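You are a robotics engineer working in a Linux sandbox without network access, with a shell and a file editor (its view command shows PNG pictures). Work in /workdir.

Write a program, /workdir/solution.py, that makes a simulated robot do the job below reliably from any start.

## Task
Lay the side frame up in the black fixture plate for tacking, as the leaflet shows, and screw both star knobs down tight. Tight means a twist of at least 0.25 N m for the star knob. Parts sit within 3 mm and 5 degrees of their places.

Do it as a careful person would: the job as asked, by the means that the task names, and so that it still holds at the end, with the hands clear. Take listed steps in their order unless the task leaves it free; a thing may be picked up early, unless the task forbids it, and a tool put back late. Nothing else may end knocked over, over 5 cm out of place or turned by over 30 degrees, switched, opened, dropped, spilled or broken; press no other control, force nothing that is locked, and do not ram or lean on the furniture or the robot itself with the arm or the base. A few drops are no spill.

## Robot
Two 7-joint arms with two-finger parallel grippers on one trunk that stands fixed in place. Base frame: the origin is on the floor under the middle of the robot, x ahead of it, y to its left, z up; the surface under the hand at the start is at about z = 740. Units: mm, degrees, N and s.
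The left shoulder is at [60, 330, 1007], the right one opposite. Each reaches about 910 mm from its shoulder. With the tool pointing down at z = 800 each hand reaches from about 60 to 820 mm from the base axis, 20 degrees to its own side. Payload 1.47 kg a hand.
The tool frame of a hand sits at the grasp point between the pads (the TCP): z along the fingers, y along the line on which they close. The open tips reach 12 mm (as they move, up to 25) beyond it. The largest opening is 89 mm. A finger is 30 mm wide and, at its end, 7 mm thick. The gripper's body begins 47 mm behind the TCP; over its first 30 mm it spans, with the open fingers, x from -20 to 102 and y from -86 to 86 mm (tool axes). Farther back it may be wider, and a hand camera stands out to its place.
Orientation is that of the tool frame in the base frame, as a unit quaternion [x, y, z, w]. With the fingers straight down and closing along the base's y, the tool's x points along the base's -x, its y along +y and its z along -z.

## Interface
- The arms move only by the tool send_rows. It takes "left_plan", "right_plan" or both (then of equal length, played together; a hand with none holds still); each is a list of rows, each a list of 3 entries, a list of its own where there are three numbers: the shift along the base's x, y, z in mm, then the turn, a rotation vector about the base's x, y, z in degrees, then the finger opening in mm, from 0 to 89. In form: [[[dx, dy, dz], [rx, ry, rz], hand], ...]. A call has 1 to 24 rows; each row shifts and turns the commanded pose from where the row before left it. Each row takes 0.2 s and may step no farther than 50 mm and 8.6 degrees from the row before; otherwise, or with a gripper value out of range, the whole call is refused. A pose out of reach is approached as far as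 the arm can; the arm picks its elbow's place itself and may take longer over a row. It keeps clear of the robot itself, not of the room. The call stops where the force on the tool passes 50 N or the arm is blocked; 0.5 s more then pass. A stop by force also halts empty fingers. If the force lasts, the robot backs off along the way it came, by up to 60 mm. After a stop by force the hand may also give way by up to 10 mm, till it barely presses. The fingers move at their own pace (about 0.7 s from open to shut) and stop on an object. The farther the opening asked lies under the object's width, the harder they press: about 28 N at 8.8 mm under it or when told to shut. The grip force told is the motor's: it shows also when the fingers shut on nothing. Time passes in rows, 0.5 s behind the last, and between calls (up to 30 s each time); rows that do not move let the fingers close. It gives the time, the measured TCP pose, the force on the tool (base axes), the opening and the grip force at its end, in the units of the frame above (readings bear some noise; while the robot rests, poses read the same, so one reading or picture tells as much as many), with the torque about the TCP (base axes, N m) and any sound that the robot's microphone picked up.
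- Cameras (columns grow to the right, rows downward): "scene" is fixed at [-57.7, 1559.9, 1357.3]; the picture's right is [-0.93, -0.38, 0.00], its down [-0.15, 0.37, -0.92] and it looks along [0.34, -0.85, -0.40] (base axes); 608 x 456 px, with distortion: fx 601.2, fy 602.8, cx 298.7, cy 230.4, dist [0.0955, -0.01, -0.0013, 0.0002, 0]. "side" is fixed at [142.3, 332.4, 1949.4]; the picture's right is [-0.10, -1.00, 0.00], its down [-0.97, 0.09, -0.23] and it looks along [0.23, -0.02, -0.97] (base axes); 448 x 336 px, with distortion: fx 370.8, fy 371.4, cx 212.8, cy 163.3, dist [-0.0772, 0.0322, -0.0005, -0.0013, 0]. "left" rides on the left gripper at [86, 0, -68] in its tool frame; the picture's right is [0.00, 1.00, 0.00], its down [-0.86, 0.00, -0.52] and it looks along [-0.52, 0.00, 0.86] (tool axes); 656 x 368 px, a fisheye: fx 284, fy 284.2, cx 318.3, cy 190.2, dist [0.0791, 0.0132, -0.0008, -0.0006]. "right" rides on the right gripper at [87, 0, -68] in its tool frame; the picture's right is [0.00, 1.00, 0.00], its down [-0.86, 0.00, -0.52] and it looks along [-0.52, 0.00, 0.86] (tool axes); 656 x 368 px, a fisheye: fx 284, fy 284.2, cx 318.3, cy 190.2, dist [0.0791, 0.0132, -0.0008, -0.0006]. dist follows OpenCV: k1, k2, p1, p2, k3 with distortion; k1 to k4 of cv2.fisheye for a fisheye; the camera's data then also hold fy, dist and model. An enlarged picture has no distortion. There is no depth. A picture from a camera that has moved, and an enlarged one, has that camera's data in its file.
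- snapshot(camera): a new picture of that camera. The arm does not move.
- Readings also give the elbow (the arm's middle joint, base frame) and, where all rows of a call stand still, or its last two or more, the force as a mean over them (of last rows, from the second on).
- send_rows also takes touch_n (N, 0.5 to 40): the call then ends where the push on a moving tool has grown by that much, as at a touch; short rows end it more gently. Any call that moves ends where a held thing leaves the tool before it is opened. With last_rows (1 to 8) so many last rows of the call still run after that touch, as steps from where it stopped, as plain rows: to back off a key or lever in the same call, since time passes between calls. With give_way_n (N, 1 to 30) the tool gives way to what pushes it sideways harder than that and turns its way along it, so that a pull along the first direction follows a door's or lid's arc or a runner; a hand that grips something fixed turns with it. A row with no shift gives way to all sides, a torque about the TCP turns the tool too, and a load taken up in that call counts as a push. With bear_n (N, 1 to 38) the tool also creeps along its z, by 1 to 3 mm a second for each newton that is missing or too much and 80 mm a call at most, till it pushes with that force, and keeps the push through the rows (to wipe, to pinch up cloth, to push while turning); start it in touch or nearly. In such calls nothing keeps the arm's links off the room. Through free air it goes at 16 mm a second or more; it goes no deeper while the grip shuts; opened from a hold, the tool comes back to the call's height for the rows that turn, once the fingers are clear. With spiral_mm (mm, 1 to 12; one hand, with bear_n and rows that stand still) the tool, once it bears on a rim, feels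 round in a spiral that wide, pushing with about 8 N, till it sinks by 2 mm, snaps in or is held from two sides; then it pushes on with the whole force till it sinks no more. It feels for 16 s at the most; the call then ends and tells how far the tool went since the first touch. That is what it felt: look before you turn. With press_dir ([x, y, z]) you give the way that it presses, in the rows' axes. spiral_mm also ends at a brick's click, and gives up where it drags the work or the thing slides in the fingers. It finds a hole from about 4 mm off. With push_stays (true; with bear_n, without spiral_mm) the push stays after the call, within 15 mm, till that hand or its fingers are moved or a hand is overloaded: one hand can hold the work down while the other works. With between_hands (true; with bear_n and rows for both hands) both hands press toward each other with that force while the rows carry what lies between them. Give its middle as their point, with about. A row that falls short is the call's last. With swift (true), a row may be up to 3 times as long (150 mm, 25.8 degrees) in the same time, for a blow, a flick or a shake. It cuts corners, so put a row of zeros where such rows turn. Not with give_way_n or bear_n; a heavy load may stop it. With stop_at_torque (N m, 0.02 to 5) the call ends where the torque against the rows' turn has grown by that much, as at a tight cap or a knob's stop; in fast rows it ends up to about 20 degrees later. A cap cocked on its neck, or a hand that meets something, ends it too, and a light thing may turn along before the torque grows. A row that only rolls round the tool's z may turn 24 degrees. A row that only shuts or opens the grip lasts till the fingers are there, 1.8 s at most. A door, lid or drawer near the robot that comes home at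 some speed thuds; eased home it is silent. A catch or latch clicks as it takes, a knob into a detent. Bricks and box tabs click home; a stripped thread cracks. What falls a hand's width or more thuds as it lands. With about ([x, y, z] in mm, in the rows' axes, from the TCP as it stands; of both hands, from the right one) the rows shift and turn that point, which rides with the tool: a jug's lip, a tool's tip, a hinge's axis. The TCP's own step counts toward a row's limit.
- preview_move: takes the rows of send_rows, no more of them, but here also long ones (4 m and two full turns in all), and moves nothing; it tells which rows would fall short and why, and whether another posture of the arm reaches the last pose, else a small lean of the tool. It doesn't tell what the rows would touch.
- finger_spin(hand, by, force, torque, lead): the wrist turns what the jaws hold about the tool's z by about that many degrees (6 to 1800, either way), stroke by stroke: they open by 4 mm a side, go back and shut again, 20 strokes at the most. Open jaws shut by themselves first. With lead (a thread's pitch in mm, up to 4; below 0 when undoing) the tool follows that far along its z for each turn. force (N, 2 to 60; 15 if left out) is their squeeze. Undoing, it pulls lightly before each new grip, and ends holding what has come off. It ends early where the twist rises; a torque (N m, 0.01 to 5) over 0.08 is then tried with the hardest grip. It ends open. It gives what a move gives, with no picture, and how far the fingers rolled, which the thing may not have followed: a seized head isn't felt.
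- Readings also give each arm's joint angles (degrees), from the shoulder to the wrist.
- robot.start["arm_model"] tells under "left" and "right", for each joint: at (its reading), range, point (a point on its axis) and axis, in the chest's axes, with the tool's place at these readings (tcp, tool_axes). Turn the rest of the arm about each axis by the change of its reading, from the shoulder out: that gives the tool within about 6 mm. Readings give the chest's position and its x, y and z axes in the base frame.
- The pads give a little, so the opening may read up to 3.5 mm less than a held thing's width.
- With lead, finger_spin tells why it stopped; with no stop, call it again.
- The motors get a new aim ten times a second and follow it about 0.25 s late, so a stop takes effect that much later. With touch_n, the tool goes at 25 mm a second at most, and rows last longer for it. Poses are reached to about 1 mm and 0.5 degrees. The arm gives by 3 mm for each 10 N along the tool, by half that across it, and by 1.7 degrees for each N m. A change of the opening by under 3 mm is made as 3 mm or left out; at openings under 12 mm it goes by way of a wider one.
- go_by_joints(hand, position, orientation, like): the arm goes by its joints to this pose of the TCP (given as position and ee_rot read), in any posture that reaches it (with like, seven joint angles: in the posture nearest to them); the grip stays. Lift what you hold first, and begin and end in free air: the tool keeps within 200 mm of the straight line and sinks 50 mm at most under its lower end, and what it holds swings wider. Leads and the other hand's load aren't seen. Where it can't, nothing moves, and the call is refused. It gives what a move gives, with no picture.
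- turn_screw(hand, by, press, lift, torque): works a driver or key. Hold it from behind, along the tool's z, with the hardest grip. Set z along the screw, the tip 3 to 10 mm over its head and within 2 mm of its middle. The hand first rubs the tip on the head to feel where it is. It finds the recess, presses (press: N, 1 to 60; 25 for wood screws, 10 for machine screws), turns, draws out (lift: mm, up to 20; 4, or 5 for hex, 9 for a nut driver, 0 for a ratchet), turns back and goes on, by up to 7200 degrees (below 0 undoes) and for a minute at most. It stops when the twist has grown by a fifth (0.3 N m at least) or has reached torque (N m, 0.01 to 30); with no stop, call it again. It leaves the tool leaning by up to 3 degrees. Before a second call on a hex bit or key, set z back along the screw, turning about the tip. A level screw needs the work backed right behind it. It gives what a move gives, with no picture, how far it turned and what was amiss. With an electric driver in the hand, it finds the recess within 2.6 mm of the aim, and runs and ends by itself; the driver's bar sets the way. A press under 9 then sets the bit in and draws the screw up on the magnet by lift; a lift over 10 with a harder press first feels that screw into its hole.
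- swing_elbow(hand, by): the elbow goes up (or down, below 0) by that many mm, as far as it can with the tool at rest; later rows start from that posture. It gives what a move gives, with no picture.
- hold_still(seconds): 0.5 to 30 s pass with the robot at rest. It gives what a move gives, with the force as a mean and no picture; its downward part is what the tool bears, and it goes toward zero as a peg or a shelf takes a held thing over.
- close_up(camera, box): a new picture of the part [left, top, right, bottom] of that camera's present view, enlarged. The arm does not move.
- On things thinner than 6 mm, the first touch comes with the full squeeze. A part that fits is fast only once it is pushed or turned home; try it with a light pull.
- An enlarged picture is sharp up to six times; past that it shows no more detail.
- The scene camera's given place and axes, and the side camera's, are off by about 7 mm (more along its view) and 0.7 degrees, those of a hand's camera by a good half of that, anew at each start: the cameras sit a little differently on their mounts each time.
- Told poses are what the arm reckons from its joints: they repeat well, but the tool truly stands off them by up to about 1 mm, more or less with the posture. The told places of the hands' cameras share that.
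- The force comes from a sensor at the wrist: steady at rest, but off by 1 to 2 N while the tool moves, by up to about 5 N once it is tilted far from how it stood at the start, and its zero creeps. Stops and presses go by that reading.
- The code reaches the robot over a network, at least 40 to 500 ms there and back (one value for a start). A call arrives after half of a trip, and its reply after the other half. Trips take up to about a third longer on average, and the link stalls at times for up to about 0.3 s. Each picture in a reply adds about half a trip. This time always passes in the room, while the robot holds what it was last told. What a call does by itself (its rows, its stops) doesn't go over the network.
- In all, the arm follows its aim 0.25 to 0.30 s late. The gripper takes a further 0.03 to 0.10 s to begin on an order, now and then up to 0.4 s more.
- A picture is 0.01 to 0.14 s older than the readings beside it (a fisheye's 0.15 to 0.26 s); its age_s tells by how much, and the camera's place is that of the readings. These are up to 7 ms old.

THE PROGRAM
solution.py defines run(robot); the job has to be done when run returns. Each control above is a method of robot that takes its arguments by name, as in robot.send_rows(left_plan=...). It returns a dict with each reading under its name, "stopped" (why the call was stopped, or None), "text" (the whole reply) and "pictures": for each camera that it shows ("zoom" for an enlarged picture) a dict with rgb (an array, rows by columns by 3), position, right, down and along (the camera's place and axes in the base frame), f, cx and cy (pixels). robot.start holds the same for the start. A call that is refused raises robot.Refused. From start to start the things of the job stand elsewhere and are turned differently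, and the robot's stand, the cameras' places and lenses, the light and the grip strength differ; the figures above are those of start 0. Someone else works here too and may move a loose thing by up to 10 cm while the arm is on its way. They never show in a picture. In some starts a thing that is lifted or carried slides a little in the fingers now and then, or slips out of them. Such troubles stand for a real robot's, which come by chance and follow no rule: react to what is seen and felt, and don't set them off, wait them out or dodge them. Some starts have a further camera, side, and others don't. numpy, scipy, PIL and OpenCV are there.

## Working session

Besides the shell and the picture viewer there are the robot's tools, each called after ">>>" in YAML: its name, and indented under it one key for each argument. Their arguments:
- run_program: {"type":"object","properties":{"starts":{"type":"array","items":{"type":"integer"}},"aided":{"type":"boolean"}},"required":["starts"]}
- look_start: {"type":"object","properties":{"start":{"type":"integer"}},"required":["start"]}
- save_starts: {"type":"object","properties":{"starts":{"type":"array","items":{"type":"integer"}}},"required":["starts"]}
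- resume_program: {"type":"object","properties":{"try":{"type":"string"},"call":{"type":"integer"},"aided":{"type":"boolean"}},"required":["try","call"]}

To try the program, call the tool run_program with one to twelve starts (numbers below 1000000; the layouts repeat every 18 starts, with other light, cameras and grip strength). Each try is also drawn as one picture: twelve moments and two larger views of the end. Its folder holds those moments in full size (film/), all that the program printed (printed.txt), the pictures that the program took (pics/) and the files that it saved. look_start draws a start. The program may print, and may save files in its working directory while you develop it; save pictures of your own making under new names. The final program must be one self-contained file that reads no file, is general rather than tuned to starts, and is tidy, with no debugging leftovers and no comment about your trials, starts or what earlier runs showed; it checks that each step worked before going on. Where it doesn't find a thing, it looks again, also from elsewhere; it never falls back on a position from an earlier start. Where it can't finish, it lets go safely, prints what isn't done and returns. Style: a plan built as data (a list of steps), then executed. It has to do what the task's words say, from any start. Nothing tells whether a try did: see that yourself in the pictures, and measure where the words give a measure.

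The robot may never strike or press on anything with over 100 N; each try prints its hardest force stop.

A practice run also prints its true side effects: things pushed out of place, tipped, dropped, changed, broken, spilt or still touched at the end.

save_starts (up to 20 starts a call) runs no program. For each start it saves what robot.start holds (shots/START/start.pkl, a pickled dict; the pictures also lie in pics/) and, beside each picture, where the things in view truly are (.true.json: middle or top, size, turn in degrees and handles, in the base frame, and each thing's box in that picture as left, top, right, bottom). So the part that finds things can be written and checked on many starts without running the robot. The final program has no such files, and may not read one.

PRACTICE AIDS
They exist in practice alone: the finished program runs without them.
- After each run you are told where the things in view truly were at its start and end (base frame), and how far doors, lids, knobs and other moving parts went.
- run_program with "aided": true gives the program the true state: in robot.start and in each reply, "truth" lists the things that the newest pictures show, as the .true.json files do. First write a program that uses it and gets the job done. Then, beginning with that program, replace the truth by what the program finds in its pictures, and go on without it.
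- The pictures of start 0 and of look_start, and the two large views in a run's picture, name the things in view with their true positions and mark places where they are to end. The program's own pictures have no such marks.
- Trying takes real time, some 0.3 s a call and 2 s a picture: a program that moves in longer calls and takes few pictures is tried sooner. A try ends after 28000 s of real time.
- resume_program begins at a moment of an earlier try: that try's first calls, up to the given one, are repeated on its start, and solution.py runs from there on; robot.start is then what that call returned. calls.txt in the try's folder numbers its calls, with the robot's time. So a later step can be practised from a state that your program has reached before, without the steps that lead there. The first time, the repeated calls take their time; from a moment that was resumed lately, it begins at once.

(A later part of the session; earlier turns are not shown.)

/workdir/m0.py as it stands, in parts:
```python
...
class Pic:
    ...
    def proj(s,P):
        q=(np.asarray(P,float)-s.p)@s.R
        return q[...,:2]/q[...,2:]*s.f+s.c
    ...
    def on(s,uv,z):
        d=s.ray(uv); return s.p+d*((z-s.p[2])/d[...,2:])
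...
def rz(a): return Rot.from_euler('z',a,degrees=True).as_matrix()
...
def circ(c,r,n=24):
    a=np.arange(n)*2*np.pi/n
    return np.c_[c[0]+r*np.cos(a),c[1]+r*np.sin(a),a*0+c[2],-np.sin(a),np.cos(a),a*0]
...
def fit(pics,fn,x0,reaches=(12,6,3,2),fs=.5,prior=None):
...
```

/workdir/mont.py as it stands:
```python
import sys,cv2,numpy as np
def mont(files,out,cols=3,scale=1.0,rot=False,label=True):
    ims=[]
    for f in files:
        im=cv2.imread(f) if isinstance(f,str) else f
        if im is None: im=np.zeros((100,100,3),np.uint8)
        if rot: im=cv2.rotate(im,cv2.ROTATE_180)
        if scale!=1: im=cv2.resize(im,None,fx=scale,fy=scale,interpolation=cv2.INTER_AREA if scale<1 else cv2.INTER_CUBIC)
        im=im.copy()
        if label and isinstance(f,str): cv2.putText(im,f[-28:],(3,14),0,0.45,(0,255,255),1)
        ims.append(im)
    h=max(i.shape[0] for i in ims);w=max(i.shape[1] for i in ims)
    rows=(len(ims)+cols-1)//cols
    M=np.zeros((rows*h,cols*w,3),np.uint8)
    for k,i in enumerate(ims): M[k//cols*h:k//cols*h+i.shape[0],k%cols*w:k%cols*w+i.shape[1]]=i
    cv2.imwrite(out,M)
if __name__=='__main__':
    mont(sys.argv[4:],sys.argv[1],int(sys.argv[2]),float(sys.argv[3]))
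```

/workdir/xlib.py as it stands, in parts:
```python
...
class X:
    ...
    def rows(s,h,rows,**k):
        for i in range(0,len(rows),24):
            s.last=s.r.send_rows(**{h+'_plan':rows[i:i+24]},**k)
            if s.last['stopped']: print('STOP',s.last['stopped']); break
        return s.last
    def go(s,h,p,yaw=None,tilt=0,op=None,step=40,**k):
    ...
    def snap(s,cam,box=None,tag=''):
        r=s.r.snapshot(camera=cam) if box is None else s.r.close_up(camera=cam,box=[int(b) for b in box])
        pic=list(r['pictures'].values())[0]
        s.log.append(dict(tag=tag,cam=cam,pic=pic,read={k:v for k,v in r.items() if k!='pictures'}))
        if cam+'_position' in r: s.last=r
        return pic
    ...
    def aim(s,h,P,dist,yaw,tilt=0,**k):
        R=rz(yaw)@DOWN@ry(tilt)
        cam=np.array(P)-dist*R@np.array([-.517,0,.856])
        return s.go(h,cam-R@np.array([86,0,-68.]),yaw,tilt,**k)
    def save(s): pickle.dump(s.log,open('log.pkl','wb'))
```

View /workdir/tmp/a.png

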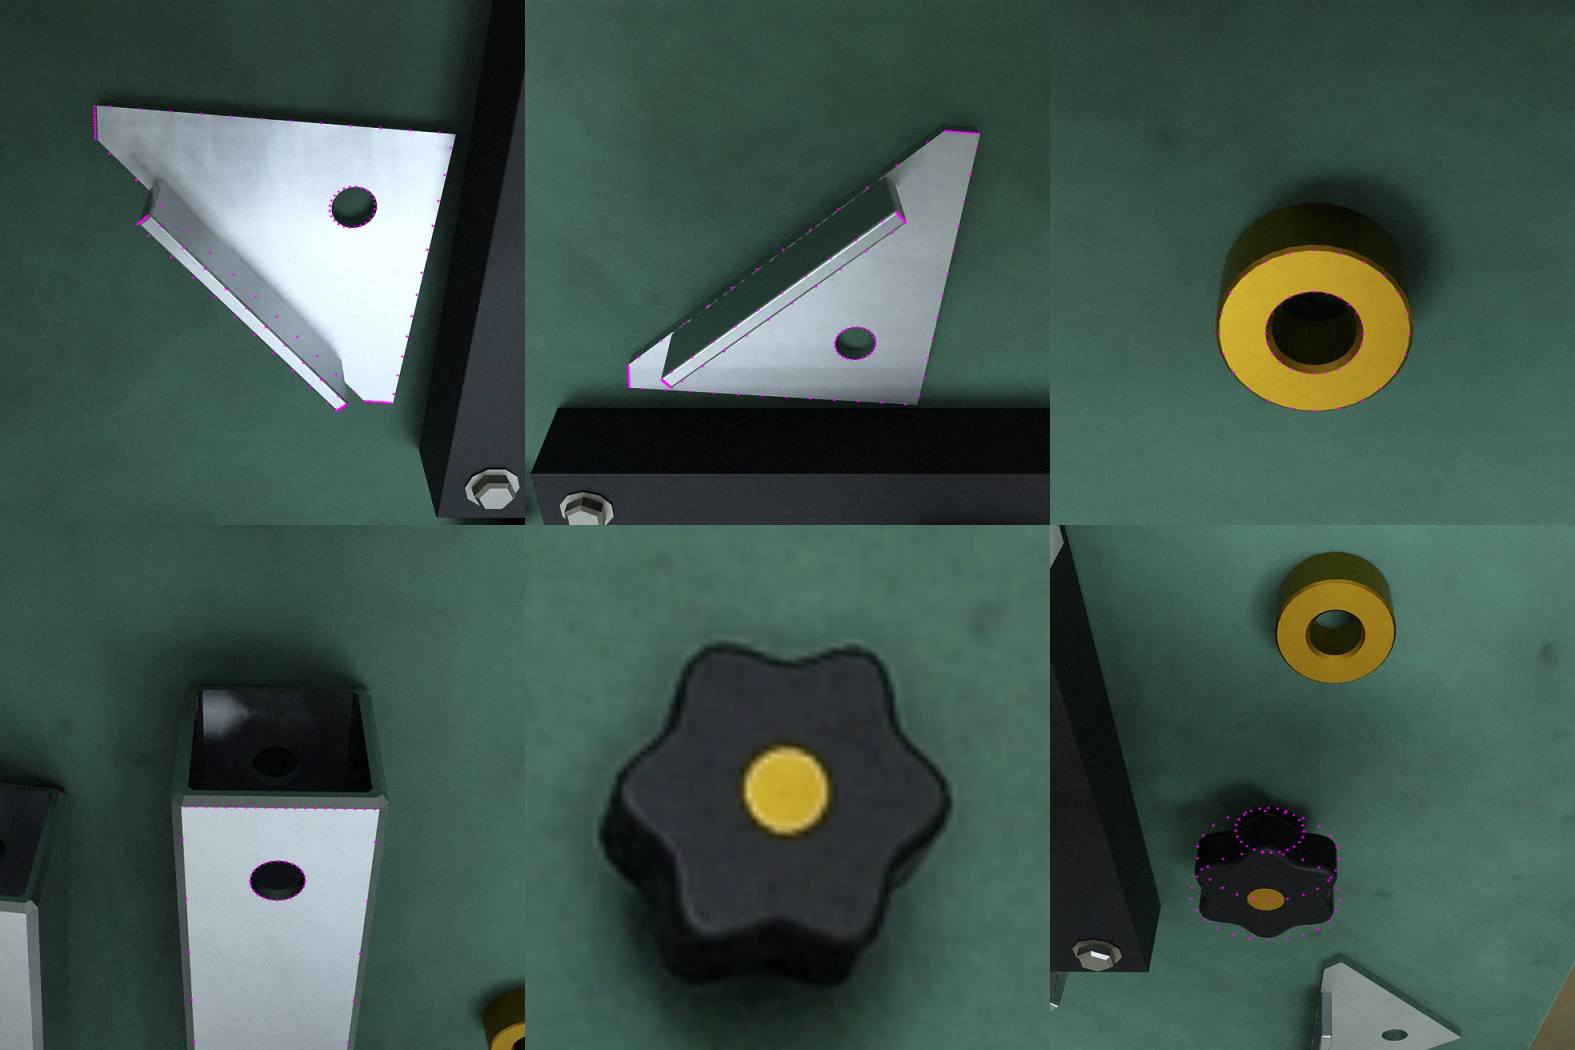

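```bash
cd /workdir; cat > x2.py <<'E'
def run(robot):
    x=X(robot)
    x.go('left',[450,330,1000],90)
    for op in (89,60,40,20,0):
        x.go('left',[450,330,1000],90,op=op); x.rows('left',[[[0,0,0],[0,0,0],op]]*3)
        x.snap('left',[144,0,512,368],'own%d'%op)
    x.go('left',[450,330,1000],270,op=89)
    # right camera looking level along +y at the left gripper
    x.aim('right',[450,330,1050],380,-10,0)  if 0 else None
    x.go('right',[450,-150,1000],-270,0)
    x.aim('right',[450,330,1050],400,-270,-58.9)
    for op in (89,60,40,20,0):
        x.rows('left',[[[0,0,0],[0,0,0],op]]*4)
        x.snap('right',[220,90,420,290],'front%d'%op)
    x.op['left']=40
    x.go('left',[450,330,1000],180)
    x.snap('right',[190,60,450,320],'side')
    x.go('right',[400,-300,1000],-180,0)
    # small steps
    p0=np.array(x.last['left_position'])
    for d in [.3,.3,.3,.3,.3,-.3,-.3,-.3,-.3,-.3,0,0,1,-1,1,-1,5,-5]:
        r=x.rows('left',[[[d,0,0],[0,0,0],40]])
        print(d,np.round(np.array(r['left_position'])-p0,2),r['left_ee_rot'],r['t'])
    # tip length
    for op in (89,60,40,20,0):
        x.go('left',[620,680,900],180,op=op)
        x.go('left',[620,650,790],180,op=op)
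        r=x.rows('left',[[[0,0,-2],[0,0,0],op]]*24,touch_n=3)
        print(op,r['left_position'],r['left_wrist_force'],r['left_opening'],r['t'])
    x.go('left',[620,650,900],180,op=op)
    x.save()
E
cat xlib.py x2.py > solution.py
```

```text
(no output)
```

>>> run_program:
  starts: [0]

```text
start 0: the program ran to its end; ended at 118 s after 67 calls; force stops 0; side effects: none; picture: runs/005_start0/film.png
truly, at the start (base frame, mm): locating pin middle [652.0, -133.0, 782.0], turned 151.0 degrees; corner gusset middle [282.0, 575.0, 751.0], turned 131.0 degrees; locating pin middle [377.0, -133.0, 782.0], turned -85.0 degrees; corner gusset middle [406.0, 538.0, 751.0], turned -94.0 degrees; locating pin middle [643.0, 16.0, 782.0], turned 176.0 degrees; corner gusset middle [566.0, 553.0, 751.0], turned -90.0 degrees; locating pin middle [361.0, -89.0, 782.0], turned 118.0 degrees; corner gusset middle [299.0, 275.0, 751.0], turned 116.0 degrees; short cross tube middle [279.0, 55.0, 760.0], turned -24.0 degrees; short cross tube middle [317.0, -34.0, 760.0], turned 5.0 degrees; short cross tube middle [255.0, -172.0, 760.0], turned -69.0 degrees; drilled rail middle [389.0, 816.0, 760.0], turned 172.0 degrees; clamp bar middle [419.0, -4.0, 747.0], turned -95.0 degrees; thrust collar middle [457.0, 650.0, 746.0], turned 3.0 degrees; drilled rail middle [413.0, 728.0, 760.0], turned -1.0 degrees; clamp bar middle [473.0, -54.0, 747.0], turned -93.0 degrees
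truly, at the end (base frame, mm): locating pin middle [652.0, -133.0, 782.0], turned 151.0 degrees; corner gusset middle [282.0, 575.0, 751.0], turned 131.0 degrees; locating pin middle [377.0, -133.0, 782.0], turned -85.0 degrees; corner gusset middle [406.0, 538.0, 751.0], turned -94.0 degrees; locating pin middle [643.0, 16.0, 782.0], turned 176.0 degrees; corner gusset middle [566.0, 553.0, 751.0], turned -90.0 degrees; locating pin middle [361.0, -89.0, 782.0], turned 118.0 degrees; corner gusset middle [299.0, 275.0, 751.0], turned 116.0 degrees; short cross tube middle [279.0, 55.0, 760.0], turned -24.0 degrees; short cross tube middle [317.0, -34.0, 760.0], turned 5.0 degrees; short cross tube middle [255.0, -172.0, 760.0], turned -69.0 degrees; drilled rail middle [389.0, 816.0, 760.0], turned 172.0 degrees; clamp bar middle [419.0, -4.0, 747.0], turned -95.0 degrees; thrust collar middle [457.0, 650.0, 746.0], turned 3.0 degrees; drilled rail middle [413.0, 728.0, 760.0], turned -1.0 degrees; clamp bar middle [473.0, -54.0, 747.0], turned -93.0 degrees
7, 25.5, 73.6, -44.1] [0.0, -0.3, 0.1] 88.7
left go [620 650 790] 180 0 err [-0.5 -0.4 -0.7] [ 0.11 -0.    0.11] [-6.7, 50.9, -33.0, 79.4, 29.6, 58.4, -45.5] [-0.1, 0.1, 0.0] 88.7
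STOP stopped in row 21 (left hand): the force on the tool changed by as much as was asked; the commanded pose now lies on the row's line, as far along as the tool got
89 [619.5, 650.4, 752.1] [-0.3, 0.1, 0.6] 88.7 85.9
left go [620 680 900] 180 0 err [-0.2  0.   0.2] [ 0.11  0.23 -0.23] [-12.0, 46.6, -33.5, 66.5, 24.5, 73.6, -44.0] [-0.2, 0.0, 0.3] 60.0
left go [620 650 790] 180 0 err [-0.1 -0.6 -0.5] [ 0.11 -0.   -0.23] [-7.2, 50.6, -32.2, 79.4, 28.8, 58.2, -45.3] [-0.3, -0.3, 0.0] 60.0
STOP stopped in row 17 (left hand): the force on the tool changed by as much as was asked; the commanded pose now lies on the row's line, as far along as the tool got
60 [620.7, 649.8, 761.0] [-0.5, 0.1, 0.6] 60.0 93.7
left go [620 680 900] 180 0 err [-0.5  0.6  0.7] [-0.23 -0.11  0.34] [-12.7, 46.4, -32.7, 66.5, 24.4, 73.6, -43.5] [0.1, -0.1, 0.1] 40.0
left go [620 650 790] 180 0 err [ 0.5 -1.  -0.9] [ 0.11 -0.   -0.23] [-7.5, 50.6, -31.7, 79.3, 28.4, 58.0, -45.0] [-0.1, 0.1, 0.1] 40.0
STOP stopped in row 15 (left hand): the force on the tool changed by as much as was asked; the commanded pose now lies on the row's line, as far along as the tool got
40 [619.8, 649.3, 764.0] [0.1, -0.2, 0.2] 40.0 101.0
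left go [620 680 900] 180 0 err [-0.3  0.  -0.4] [0.11 0.23 0.34] [-12.6, 46.4, -32.4, 66.6, 23.8, 73.4, -43.1] [0.0, 0.0, -0.2] 20.0
left go [620 650 790] 180 0 err [ 0.6 -0.3  0.2] [-0.11  0.   -0.23] [-8.1, 50.4, -31.0, 79.0, 27.9, 58.3, -44.8] [-0.1, 0.2, 0.0] 20.0
STOP stopped in row 15 (left hand): the force on the tool changed by as much as was asked; the commanded pose now lies on the row's line, as far along as the tool got
20 [621.1, 650.6, 765.2] [-0.2, -0.3, 0.6] 20.0 108.4
left go [620 680 900] 180 0 err [-0.5  0.   0.3] [ 0.    0.   -0.11] [-13.0, 46.0, -31.7, 66.8, 23.4, 73.1, -43.5] [0.1, 0.1, 0.2] 0.0
left go [620 650 790] 180 0 err [-0.1 -0.4 -0.9] [-0.11 -0.11  0.34] [-8.4, 50.1, -30.5, 79.5, 27.6, 57.8, -44.3] [-0.2, 0.3, 0.2] 0.0
STOP stopped in row 14 (left hand): the force on the tool changed by as much as was asked; the commanded pose now lies on the row's line, as far along as the tool got
0 [620.1, 649.4, 764.4] [-0.1, -0.1, 0.5] 0.0 115.6
left go [620 650 900] 180 0 err [-0.3  0.1  0.3] [-0.11 -0.11 -0.23] [-8.9, 42.2, -31.8, 73.3, 22.2, 70.5, -41.6] [-0.2, 0.3, 0.2] 0.0
```

```bash
cd /workdir; head -n 34 runs/005_start0/printed.txt | cut -c1-200; python3 -c "
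from mont import mont
import pickle,cv2
L=pickle.load(open('runs/005_start0/log.pkl','rb'))
im=[l['pic']['rgb'][:,:,::-1] for l in L]
mont([im[i] for i in (0,2,4,5,7,9,8,10)],'tmp/a.png',4,0.65)"
```

```text
left go [ 450  330 1000] 90 0 err [ 0.7  0.  -0.4] [ 0.    0.16 -0.16] [42.0, -20.8, -37.0, 127.9, -13.2, 69.6, -78.6] [-0.3, -0.1, 0.1] 88.7
left go [ 450  330 1000] 90 0 err [ 0.7  0.  -0.4] [ 0.    0.16 -0.16] [42.0, -20.8, -37.0, 127.9, -13.2, 69.6, -78.6] [-0.2, 0.0, 0.0] 88.7
left go [ 450  330 1000] 90 0 err [0.5 0.1 0.5] [ 0.24 -0.4   0.4 ] [41.7, -21.3, -36.6, 128.2, -13.6, 69.3, -77.8] [0.1, 0.2, 0.1] 60.0
left go [ 450  330 1000] 90 0 err [-0.2 -0.1 -0.5] [ 0.    0.16 -0.16] [41.9, -21.0, -36.9, 128.1, -13.3, 69.6, -78.5] [0.0, 0.0, 0.2] 40.0
left go [ 450  330 1000] 90 0 err [0.5 0.8 0.4] [-0.49 -0.16 -0.16] [41.8, -21.2, -37.1, 128.0, -13.0, 69.5, -78.9] [0.0, -0.1, -0.2] 20.0
left go [ 450  330 1000] 90 0 err [-0.4 -0.9 -0.6] [-0.08  0.08 -0.08] [41.9, -21.0, -36.8, 128.1, -13.2, 69.6, -78.5] [-0.1, 0.2, 0.0] 0.0
left go [ 450  330 1000] 270 0 err [-0.2 -0.2  0.1] [-0.16 -0.16  0.16] [14.9, -17.2, -13.4, 128.6, -4.0, 68.0, 93.7] [0.3, 0.0, 0.0] 88.7
right go [ 450 -150 1000] -270 0 err [ 0.   1.5 -0.9] [ 0.08 -0.24  0.16] [10.6, -9.0, 13.5, 121.2, 2.2, 67.4, 113.0] [-0.4, -0.2, 0.3] 88.7
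right go [ 450.    32.6 1088.3] -270 -58.9 err [ 0.5 -0.6 -0.5] [0.07 0.1  0.15] [18.8, -8.0, 7.1, 123.2, 69.2, 56.7, 78.6] [-0.1, 0.1, 0.0] 88.7
left go [ 450  330 1000] 180 0 err [-0.2  0.   0.3] [-0.   -0.23  0.  ] [27.9, -18.5, -24.9, 128.4, -8.3, 68.5, 7.3] [-0.2, -0.1, -0.3] 40.0
right go [ 400 -300 1000] -180 0 err [-1.2 -0.3  0.7] [0.11 0.11 0.11] [13.2, -26.7, -7.0, 136.6, -3.2, 70.0, 7.9] [-0.5, 0.2, 0.0] 88.7
0.3 [0.  0.  0.1] [1.0, 0.001, 0.002, 0.0] 58.0
0.3 [0. 0. 0.] [1.0, 0.001, 0.002, 0.0] 59.0
0.3 [ 0.3 -1.   0.1] [1.0, 0.001, 0.002, 0.0] 60.1
0.3 [ 1.4 -0.4 -0.2] [1.0, 0.001, 0.001, 0.0] 61.1
0.3 [ 1.3 -0.4 -0.1] [1.0, 0.001, 0.002, 0.0] 62.2
-0.3 [ 1.3 -0.4 -0.1] [1.0, 0.001, 0.002, 0.0] 63.2
-0.3 [ 1.3 -0.4 -0.1] [1.0, 0.001, 0.002, 0.0] 64.2
-0.3 [ 0.4 -0.9  0.1] [1.0, 0.001, 0.002, 0.0] 65.3
-0.3 [ 0.4 -0.9  0.1] [1.0, 0.001, 0.002, 0.0] 66.3
-0.3 [-0.1  0.2  0.1] [1.0, 0.001, 0.002, 0.0] 67.3
0 [0.  0.1 0.1] [1.0, 0.001, 0.002, 0.0] 68.4
0 [0.  0.1 0.1] [1.0, 0.001, 0.002, 0.0] 69.4
1 [ 1.2 -0.4 -0.1] [1.0, 0.001, 0.001, 0.0] 70.5
-1 [-0.5 -0.1  0. ] [1.0, 0.001, 0.002, 0.0] 71.5
1 [ 1.1 -0.3  0. ] [1.0, 0.001, 0.001, 0.0] 72.5
-1 [-0.5  0.1  0.4] [1.0, 0.001, 0.002, 0.0] 73.6
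5 [ 4.8 -0.7  0. ] [1.0, 0.001, 0.001, 0.0] 74.6
-5 [-0.3  0.   0.3] [1.0, 0.001, 0.002, 0.0] 75.7
left go [620 680 900] 180 0 err [ 0.5 -0.5  0.4] [ 0.11 -0.    0.11] [-11.4, 46.8, -34.5, 66.7, 25.5, 73.6, -44.1] [0.0, -0.3, 0.1] 88.7
left go [620 650 790] 180 0 err [-0.5 -0.4 -0.7] [ 0.11 -0.    0.11] [-6.7, 50.9, -33.0, 79.4, 29.6, 58.4, -45.5] [-0.1, 0.1, 0.0] 88.7
STOP stopped in row 21 (left hand): the force on the tool changed by as much as was asked; the commanded pose now lies on the row's line, as far along as the tool got
89 [619.5, 650.4, 752.1] [-0.3, 0.1, 0.6] 88.7 85.9
left go [620 680 900] 180 0 err [-0.2  0.   0.2] [ 0.11  0.23 -0.23] [-12.0, 46.6, -33.5, 66.5, 24.5, 73.6, -44.0] [-0.2, 0.0, 0.3] 60.0
```

View /workdir/tmp/a.png

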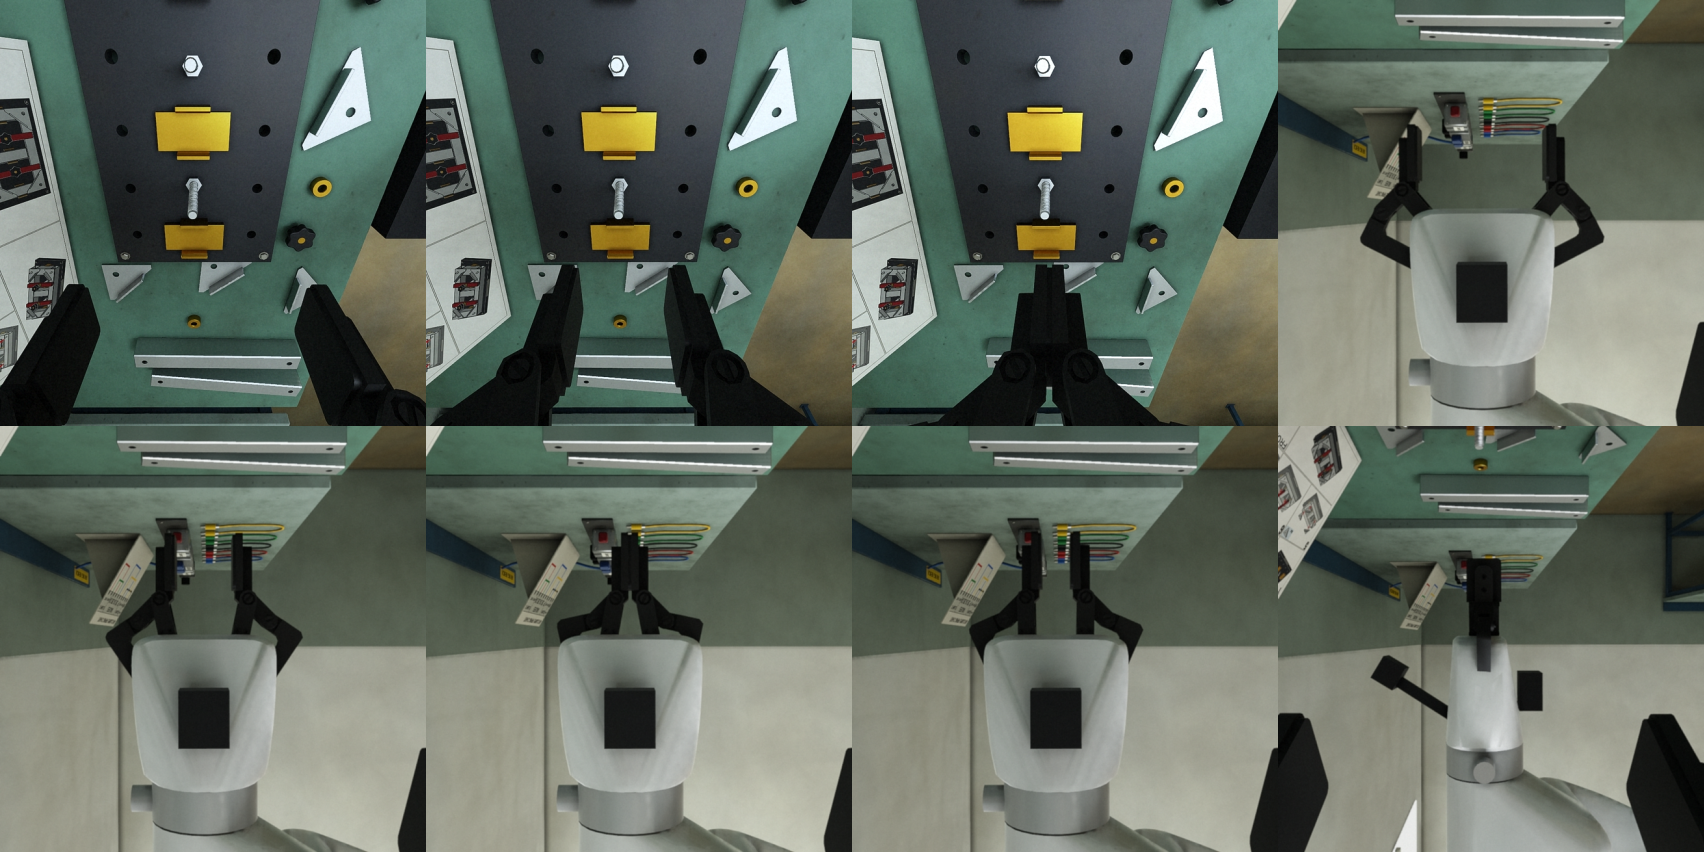

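```bash
cd /workdir; cat > m4.py <<'E'
from m0 import *
from mont import mont
L=pickle.load(open('runs/005_start0/log.pkl','rb'))
ims=[]
for i,W in ((5,95),(6,85),(8,75),(10,115)):
    l=L[i];p=Pic(l['pic']); t=np.array(l['read']['left_position'])
    Z,U=np.meshgrid(np.arange(-40,200,1/3),np.arange(-W,W,1/3),indexing='ij')
    uv=p.proj(np.stack([t[0]+U,t[1]+0*U,t[2]+Z],-1)).astype(np.float32)
    im=cv2.remap(p.rgb[:,:,::-1],uv[...,0],uv[...,1],cv2.INTER_CUBIC)
    im=(255*(im/255.)**.6).astype(np.uint8)
    for z in range(-20,200,20): cv2.line(im,(0,(z+40)*3),(2000,(z+40)*3),(0,200,200) if z else (0,0,255)); cv2.putText(im,str(z),(2,(z+40)*3),0,.4,(0,0,255))
    for u in range(-100,101,20): cv2.line(im,((u+W)*3,0),((u+W)*3,2000),(0,200,200) if u else (0,0,255)); cv2.putText(im,str(u),((u+W)*3,12),0,.4,(0,0,255))
    ims.append(im)
cv2.imwrite('tmp/a.png',cv2.resize(np.hstack(ims),None,fx=.8,fy=.8,interpolation=cv2.INTER_AREA))
E
python3 m4.py
```

```text
Traceback (most recent call last):
  File "/workdir/m4.py", line 6, in <module>
    l=L[i];p=Pic(l['pic']); t=np.array(l['read']['left_position'])
                                       ~~~~~~~~~^^^^^^^^^^^^^^^^^
KeyError: 'left_position'
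```

View /workdir/tmp/a.png

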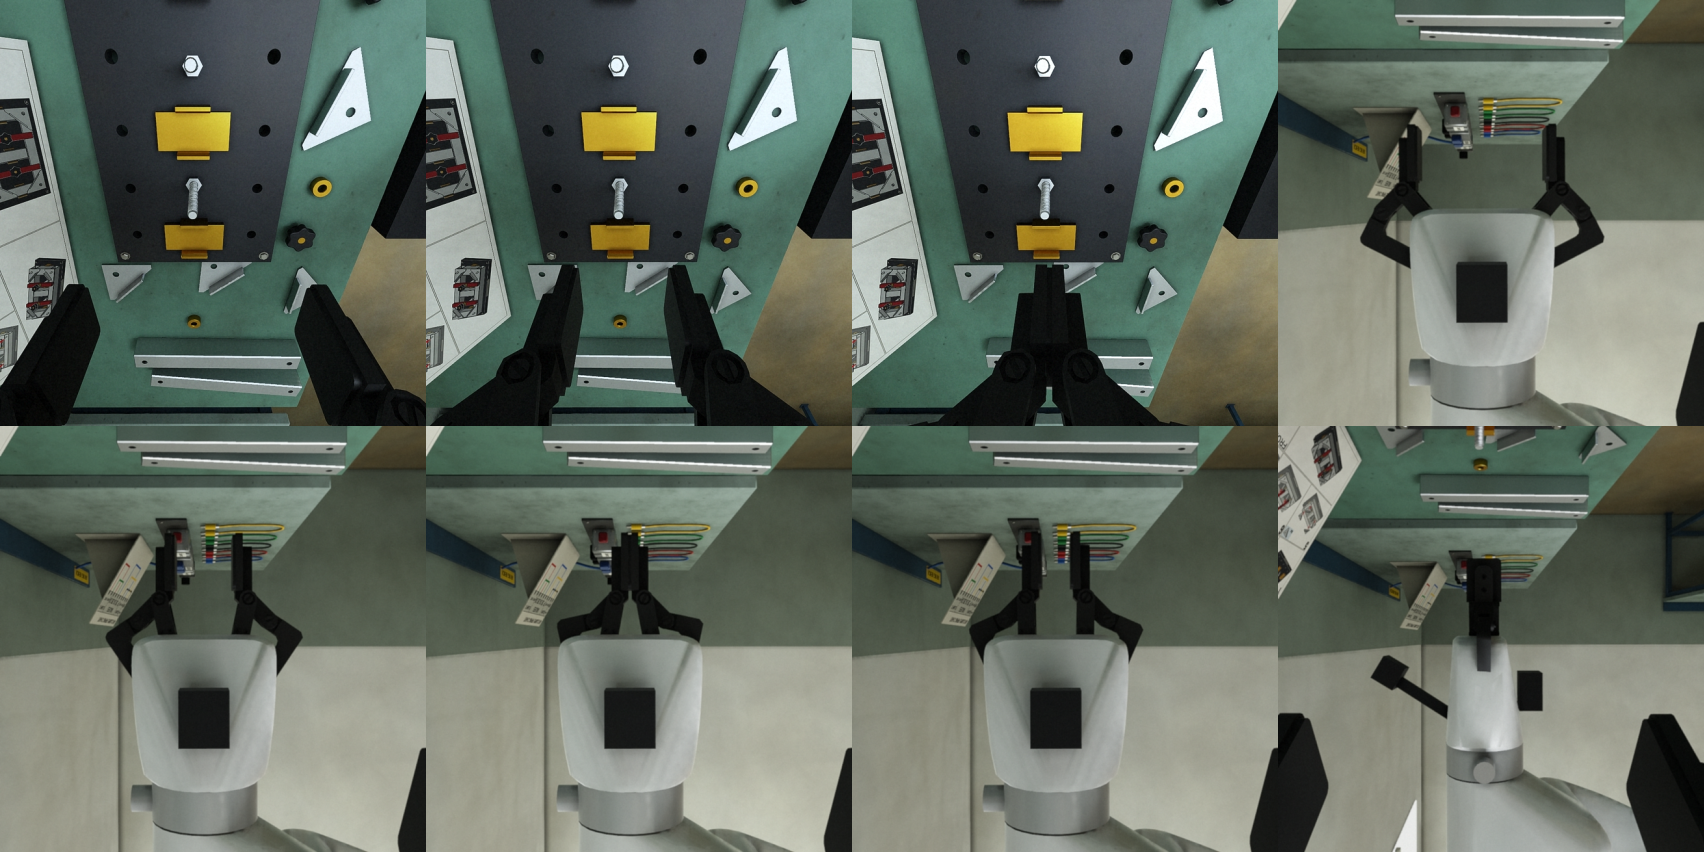

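```bash
cd /workdir; sed -i "s/t=np.array(l\['read'\]\['left_position'\])/t=np.array([450,330,1000.]); print(l['read'])/" m4.py; python3 m4.py
```

```text
{'stopped': None, 'text': '3.07 times; it has an f, cx and cy of its own', '3.07 times; it has an f, cx and cy of its own': ''}
{'stopped': None, 'text': '3.07 times; it has an f, cx and cy of its own', '3.07 times; it has an f, cx and cy of its own': ''}
{'stopped': None, 'text': '3.07 times; it has an f, cx and cy of its own', '3.07 times; it has an f, cx and cy of its own': ''}
{'stopped': None, 'text': '2.25 times; it has an f, cx and cy of its own', '2.25 times; it has an f, cx and cy of its own': ''}
```

View /workdir/tmp/a.png

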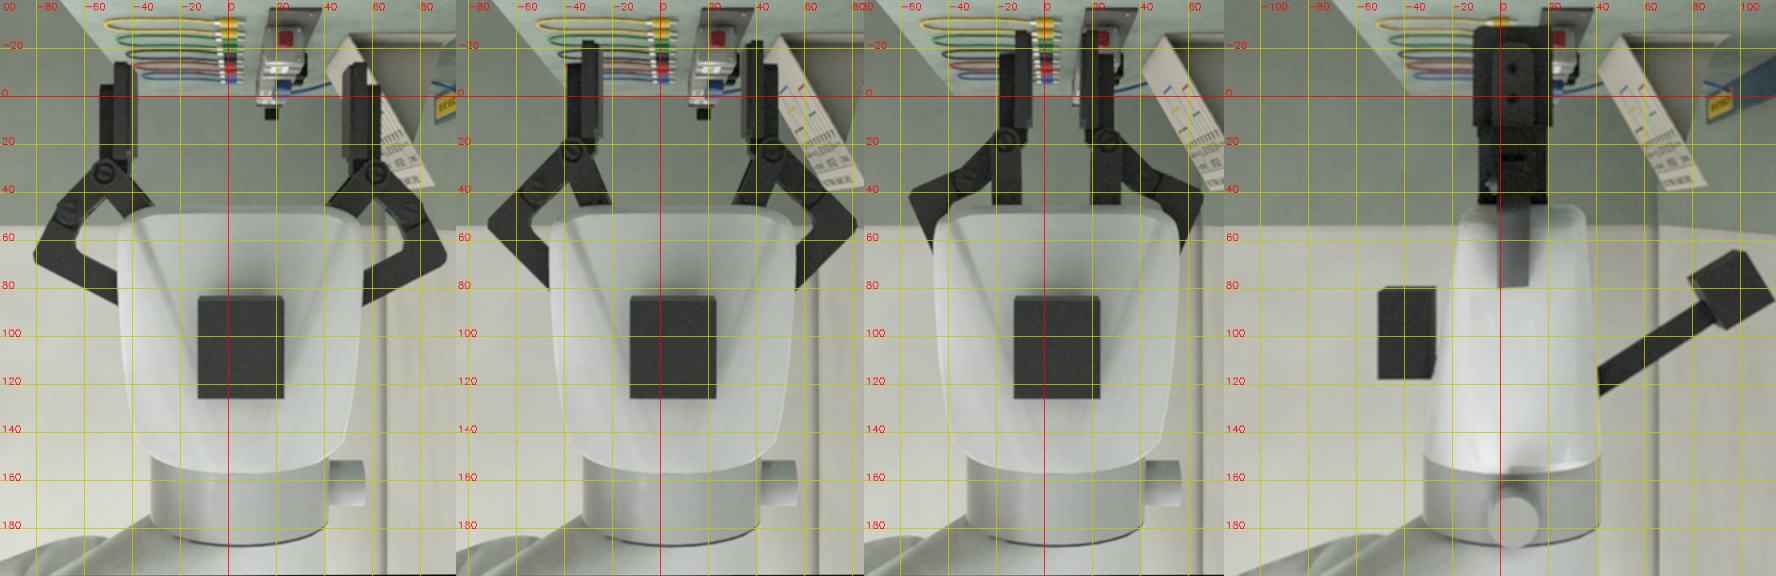

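```bash
cd /workdir; python3 - <<'E'
from m0 import *
L=pickle.load(open('runs/004_start0/log.pkl','rb'))
corr,pose=pickle.load(open('tmp/cal0.pkl','rb'))
P=[Pic(l['pic'],corr) for l in L]
k=P[8].on([324/.6,(892-788)/.6],764); print(k)
x,r=fit([P[8],P[1]],lambda x,i:circ([x[0],x[1],764.2],5),k[:2],(5,3,2)); print('knob',x,r)
k=P[6].on([(961-853)/1.3,340/1.3],752)
x,r=fit([P[6],P[5]],lambda x,i:circ([x[0],x[1],752],12),k[:2],(5,3,2)); print('col',x,r)
E
cat > x3.py <<'E'
PL=np.array([454.9,300.5,764.2])
def tip(op): return np.interp(op,[0,20,40,60,75,89],[24.5,25.2,24,21,17,12])
def info(r,h='left'): print('   ',r['stopped'],r[h+'_position'],r[h+'_wrist_force'],r[h+'_moment'],r[h+'_opening'],r[h+'_grasp_force'],r['t'])
def extra(r): print('   >>',[l for l in r['text'].split('\n') if not l.startswith(('left_','right_','chest','t:'))])
def run(robot):
    x=X(robot); h='left'
    x.go('right',[300,-450,1050],-60)
    def settle(p):
        for i in range(4):
            e=np.array(p)-x.pose(h)[0]
            if np.hypot(*e[:2])<.35: break
            x.rows(h,[[list(e),[0,0,0],x.op[h]]])
    def pick(p,yaw,w,op,tilt=0,up=920):
        x.go(h,[p[0],p[1],up],yaw,tilt,op=op); x.go(h,p,yaw,tilt,step=25); settle(p)
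        x.op[h]=max(0,w-12); info(x.rows(h,[[[0,0,0],[0,0,0],x.op[h]]]))
        off=x.pose(h)[0]-p
        x.go(h,[p[0],p[1],up],yaw,tilt,step=25); info(robot.hold_still(seconds=.5))
        x.snap(h,[174,60,474,360],'held')
        return off
    def put(p,yaw,depth,op,tilt=0,up=920,spiral=4,release=True,zoom=True):
        p=np.array(p,float)
        x.go(h,[p[0],p[1],up],yaw,tilt); x.go(h,p+[0,0,depth+4],yaw,tilt,step=25); settle(p+[0,0,depth+4])
        x.snap(h,[174,60,474,360],'hover')
        n=min(24,int((depth+7)/1.5)); r=x.rows(h,[[[0,0,-(depth+7)/n],[0,0,0],x.op[h]]]*n,touch_n=6); info(r)
        print('   left to go',x.pose(h)[0]-p)
        if x.pose(h)[0][2]-p[2]>3 and spiral:
            r=x.rows(h,[[[0,0,0],[0,0,0],x.op[h]]]*4,bear_n=10,spiral_mm=spiral,press_dir=[0,0,-1]); info(r); extra(r)
            print('   left to go',x.pose(h)[0]-p)
        if release:
            x.op[h]=op; info(x.rows(h,[[[0,0,0],[0,0,0],op]]))
            q=x.pose(h)[0]; x.go(h,[q[0],q[1],up],yaw,tilt,step=25)
    print(robot.preview_move(left_plan=[[[400,-400,-250],[0,0,0],89],[[0,0,0],[0,0,-120],89]])['text'])
    for (px,py),(sx,sy),t,tz in zip([(361,-89),(377,-133),(643,16),(652,-133)],[(-1,1),(1,1),(-1,-1),(1,-1)],[0,0,0,-22],[42,55,42,42]):
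        z=tz+25; yaw=10 if t==0 else -20
        o=pick(np.array([px,py,740+z]),yaw,10,30,t,950)
        put(PL+[80*sx+o[0]*0,140*sy,z-18],90 if t==0 else 30,18,26,t,950)
    for (px,py,a),sx in zip([(413,728.6,-1.3),(389,816,-8)],[1,-1]):
        pick(np.array([px,py,780]),180+a,40,60)
        put(PL+[80*sx,0,48],90,58,54)
    for (px,py,a),k in zip([(279,55,-24),(317,-34,5),(255,-172,-69)],[1,0,-1]):
        d=22*rz(a)[:,0]
        pick(np.array([px,py,782])+d,180+a,40,60)
        put(PL+[22,140*k,50],180,40,50)
    for (px,py,a),(sx,sy) in zip([(282,575,131),(406,538,-94.5),(566,553,-90),(299,275,116)],[(1,1),(1,-1),(-1,1),(-1,-1)]):
        a+=180; c=np.array([px,py,740+5+25])+rz(a+45)@[60.2-56.57,0,0]
        y0=(a+45+90)%180+100 if 0 else (a+135-90)%180+90
        b=np.degrees(np.arctan2(-sy,-sx)); y1=(y0-(a+45)+b)%360
        pick(c,y0,4,22)
        put(PL+[100*sx,160*sy,48+30]+rz(b)@[60.2,0,0],y1,15,18)
    for (px,py,a),s in zip([(419,-4,-95),(473,-54,-93)],[1,-1]):
        pick(np.array([px,py,767]),180+a,22,40,up=930)
        put(PL+[0,62*s,48+27],180,36,34,up=930)
    for (px,py),s in zip([(457.5,651),(292.5,366)],[1,-1]):
        pick(np.array([px,py,767]),180,25,42,up=930)
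        put(PL+[0,62*s,62+27],180,22,36,up=930)
    x.save()
    pick(np.array([302,451,740+8+24]),180,36,54,up=930)
    put(PL+[0,62,84+32],180,0,50,up=930,spiral=0,release=False)
    for i in range(3):
        r=robot.finger_spin(hand=h,by=1800,force=20,torque=.4,lead=1.5); x.last=r; info(r); extra(r)
        x.snap(h,[174,60,474,360],'spun')
    x.op[h]=60; q=x.pose(h)[0]; x.go(h,q+[0,0,100],180)
    x.snap(h,[144,0,512,368],'end')
    x.save()
E
cat xlib.py x3.py > solution.py
```

```text
[288.66211723 168.61844579 764.        ]
knob [285.31983812 168.7433526 ] [0.07, 0.07]
col [286.13255962 376.75762673] [0.21, 0.17]
```

```bash
cd /workdir; sed -i 's/(292.5,366)/(286.1,376.8)/' x3.py; cat xlib.py x3.py > solution.py
```

```text
(no output)
```

>>> run_program:
  starts: [0]

```text
start 0: the program crashed; ended at 378 s after 203 calls; force stops 0; side effects: none; picture: runs/006_start0/film.png
truly, at the start (base frame, mm): locating pin middle [652.0, -133.0, 782.0], turned 151.0 degrees; corner gusset middle [282.0, 575.0, 751.0], turned 131.0 degrees; locating pin middle [377.0, -133.0, 782.0], turned -85.0 degrees; corner gusset middle [406.0, 538.0, 751.0], turned -94.0 degrees; locating pin middle [643.0, 16.0, 782.0], turned 176.0 degrees; corner gusset middle [566.0, 553.0, 751.0], turned -90.0 degrees; locating pin middle [361.0, -89.0, 782.0], turned 118.0 degrees; corner gusset middle [299.0, 275.0, 751.0], turned 116.0 degrees; short cross tube middle [279.0, 55.0, 760.0], turned -24.0 degrees; short cross tube middle [317.0, -34.0, 760.0], turned 5.0 degrees; short cross tube middle [255.0, -172.0, 760.0], turned -69.0 degrees; drilled rail middle [389.0, 816.0, 760.0], turned 172.0 degrees; clamp bar middle [419.0, -4.0, 747.0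], turned -95.0 degrees; thrust collar middle [457.0, 650.0, 746.0], turned 3.0 degrees; drilled rail middle [413.0, 728.0, 760.0], turned -1.0 degrees; clamp bar middle [473.0, -54.0, 747.0], turned -93.0 degrees
truly, at the end (base frame, mm): locating pin middle [654.0, -134.0, 782.0], turned 144.0 degrees; corner gusset middle [515.0, 420.0, 824.0], turned 0.0 degrees; locating pin middle [535.0, 440.0, 789.0], turned -6.0 degrees; corner gusset middle [518.0, 178.0, 824.0], turned -89.0 degrees; locating pin middle [375.0, 160.0, 789.0], turned -105.0 degrees; corner gusset middle [395.0, 421.0, 824.0], turned 90.0 degrees; locating pin middle [375.0, 440.0, 789.0], turned -162.0 degrees; corner gusset middle [299.0, 275.0, 751.0], turned 116.0 degrees; short cross tube middle [456.0, 441.0, 793.0], turned 0.0 degrees; short cross tube middle [456.0, 300.0, 793.0], turned 0.0 degrees; short cross tube middle [456.0, 160.0, 793.0], turned -1.0 degrees; drilled rail middle [375.0, 300.0, 793.0], turned 90.0 degrees; clamp bar middle [419.0, -4.0, 747.0], turned -95.0 degrees; thrust collar middle [457.0, 650.0, 746.0], turned 3.0 degrees; drilled rail middle [536.0, 300.0, 789.0], turned -90.0 degrees; clamp bar middle [473.0, -54.0, 747.0], turned -93.0 degrees
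 0.04 0.18] [33.0, 41.5, -73.8, 99.3, 41.9, 72.2, -5.8] [-0.5, 0.0, -0.6] 4.1
    None [564.0, 554.9, 920.5] [-0.4, 0.0, -0.6] [-0.01, -0.06, 0.01] 4.1 25.6 349.6
left go [397.5 417.9 920. ] 45.0 0 err [ 0.8 -1.2  0.7] [ 0.15 -0.06  0.18] [117.5, 28.8, -134.9, 144.2, 23.2, 59.1, -168.5] [-0.4, 0.0, -0.5] 4.1
left go [397.5 417.9 861.2] 45.0 0 err [ 0.4 -0.1 -0.1] [ 0.26 -0.02 -0.33] [116.0, 20.9, -129.8, 149.7, 22.0, 46.1, -166.8] [-0.3, -0.1, 0.0] 4.1
STOP stopped in row 14 (left hand): the force on the tool changed by as much as was asked; the commanded pose now lies on the row's line, as far along as the tool got
    stopped in row 14 (left hand): the force on the tool changed by as much as was asked; the commanded pose now lies on the row's line, as far along as the tool got [397.5, 418.2, 843.4] [-0.6, 0.0, 0.0] [-0.05, -0.06, 0.01] 4.1 25.7 365.6
   left to go [0.03217177 0.26782823 1.2       ]
    None [397.5, 418.2, 843.3] [-0.5, 0.0, -0.2] [-0.01, -0.07, 0.01] 18.0 0.0 366.8
left go [397.5 418.2 920. ] 45.0 0 err [ 0.   0.2 -0.2] [-0.23 -0.34  0.13] [116.8, 29.1, -134.7, 144.4, 24.1, 59.1, -169.5] [-0.6, 0.3, -0.2] 18.0
left go [302.4 273.8 920. ] 251 0 err [-0.9 -1.5  0.1] [ 0.17 -0.44  0.04] [117.1, 89.8, -126.7, 155.2, 56.0, 103.9, 28.5] [-0.4, 0.1, -0.1] 22.0
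left go [302.4 273.8 770. ] 251 0 err [-1.  -0.3 98.9] [ 0.23 -0.12  0.04] [120.5, 92.0, -116.9, 160.5, 65.0, 100.4, 29.1] [-0.5, -0.1, 0.3] 22.0
Traceback (most recent call last):
  File "solution.py", line 98, in run
    pick(c,y0,4,22)
    ~~~~^^^^^^^^^^^
  File "solution.py", line 64, in pick
    x.go(h,[p[0],p[1],up],yaw,tilt,op=op); x.go(h,p,yaw,tilt,step=25); settle(p)
                                                                       ~~~~~~^^^
  File "solution.py", line 62, in settle
    x.rows(h,[[list(e),[0,0,0],x.op[h]]])
    ~~~~~~^^^^^^^^^^^^^^^^^^^^^^^^^^^^^^^
  File "solution.py", line 14, in rows
    s.last=s.r.send_rows(**{h+'_plan':rows[i:i+24]},**k)
           ~~~~~~~~~~~~~^^^^^^^^^^^^^^^^^^^^^^^^^^^^^^^^
Refused: row 1 steps farther than a row can; nothing moved
```

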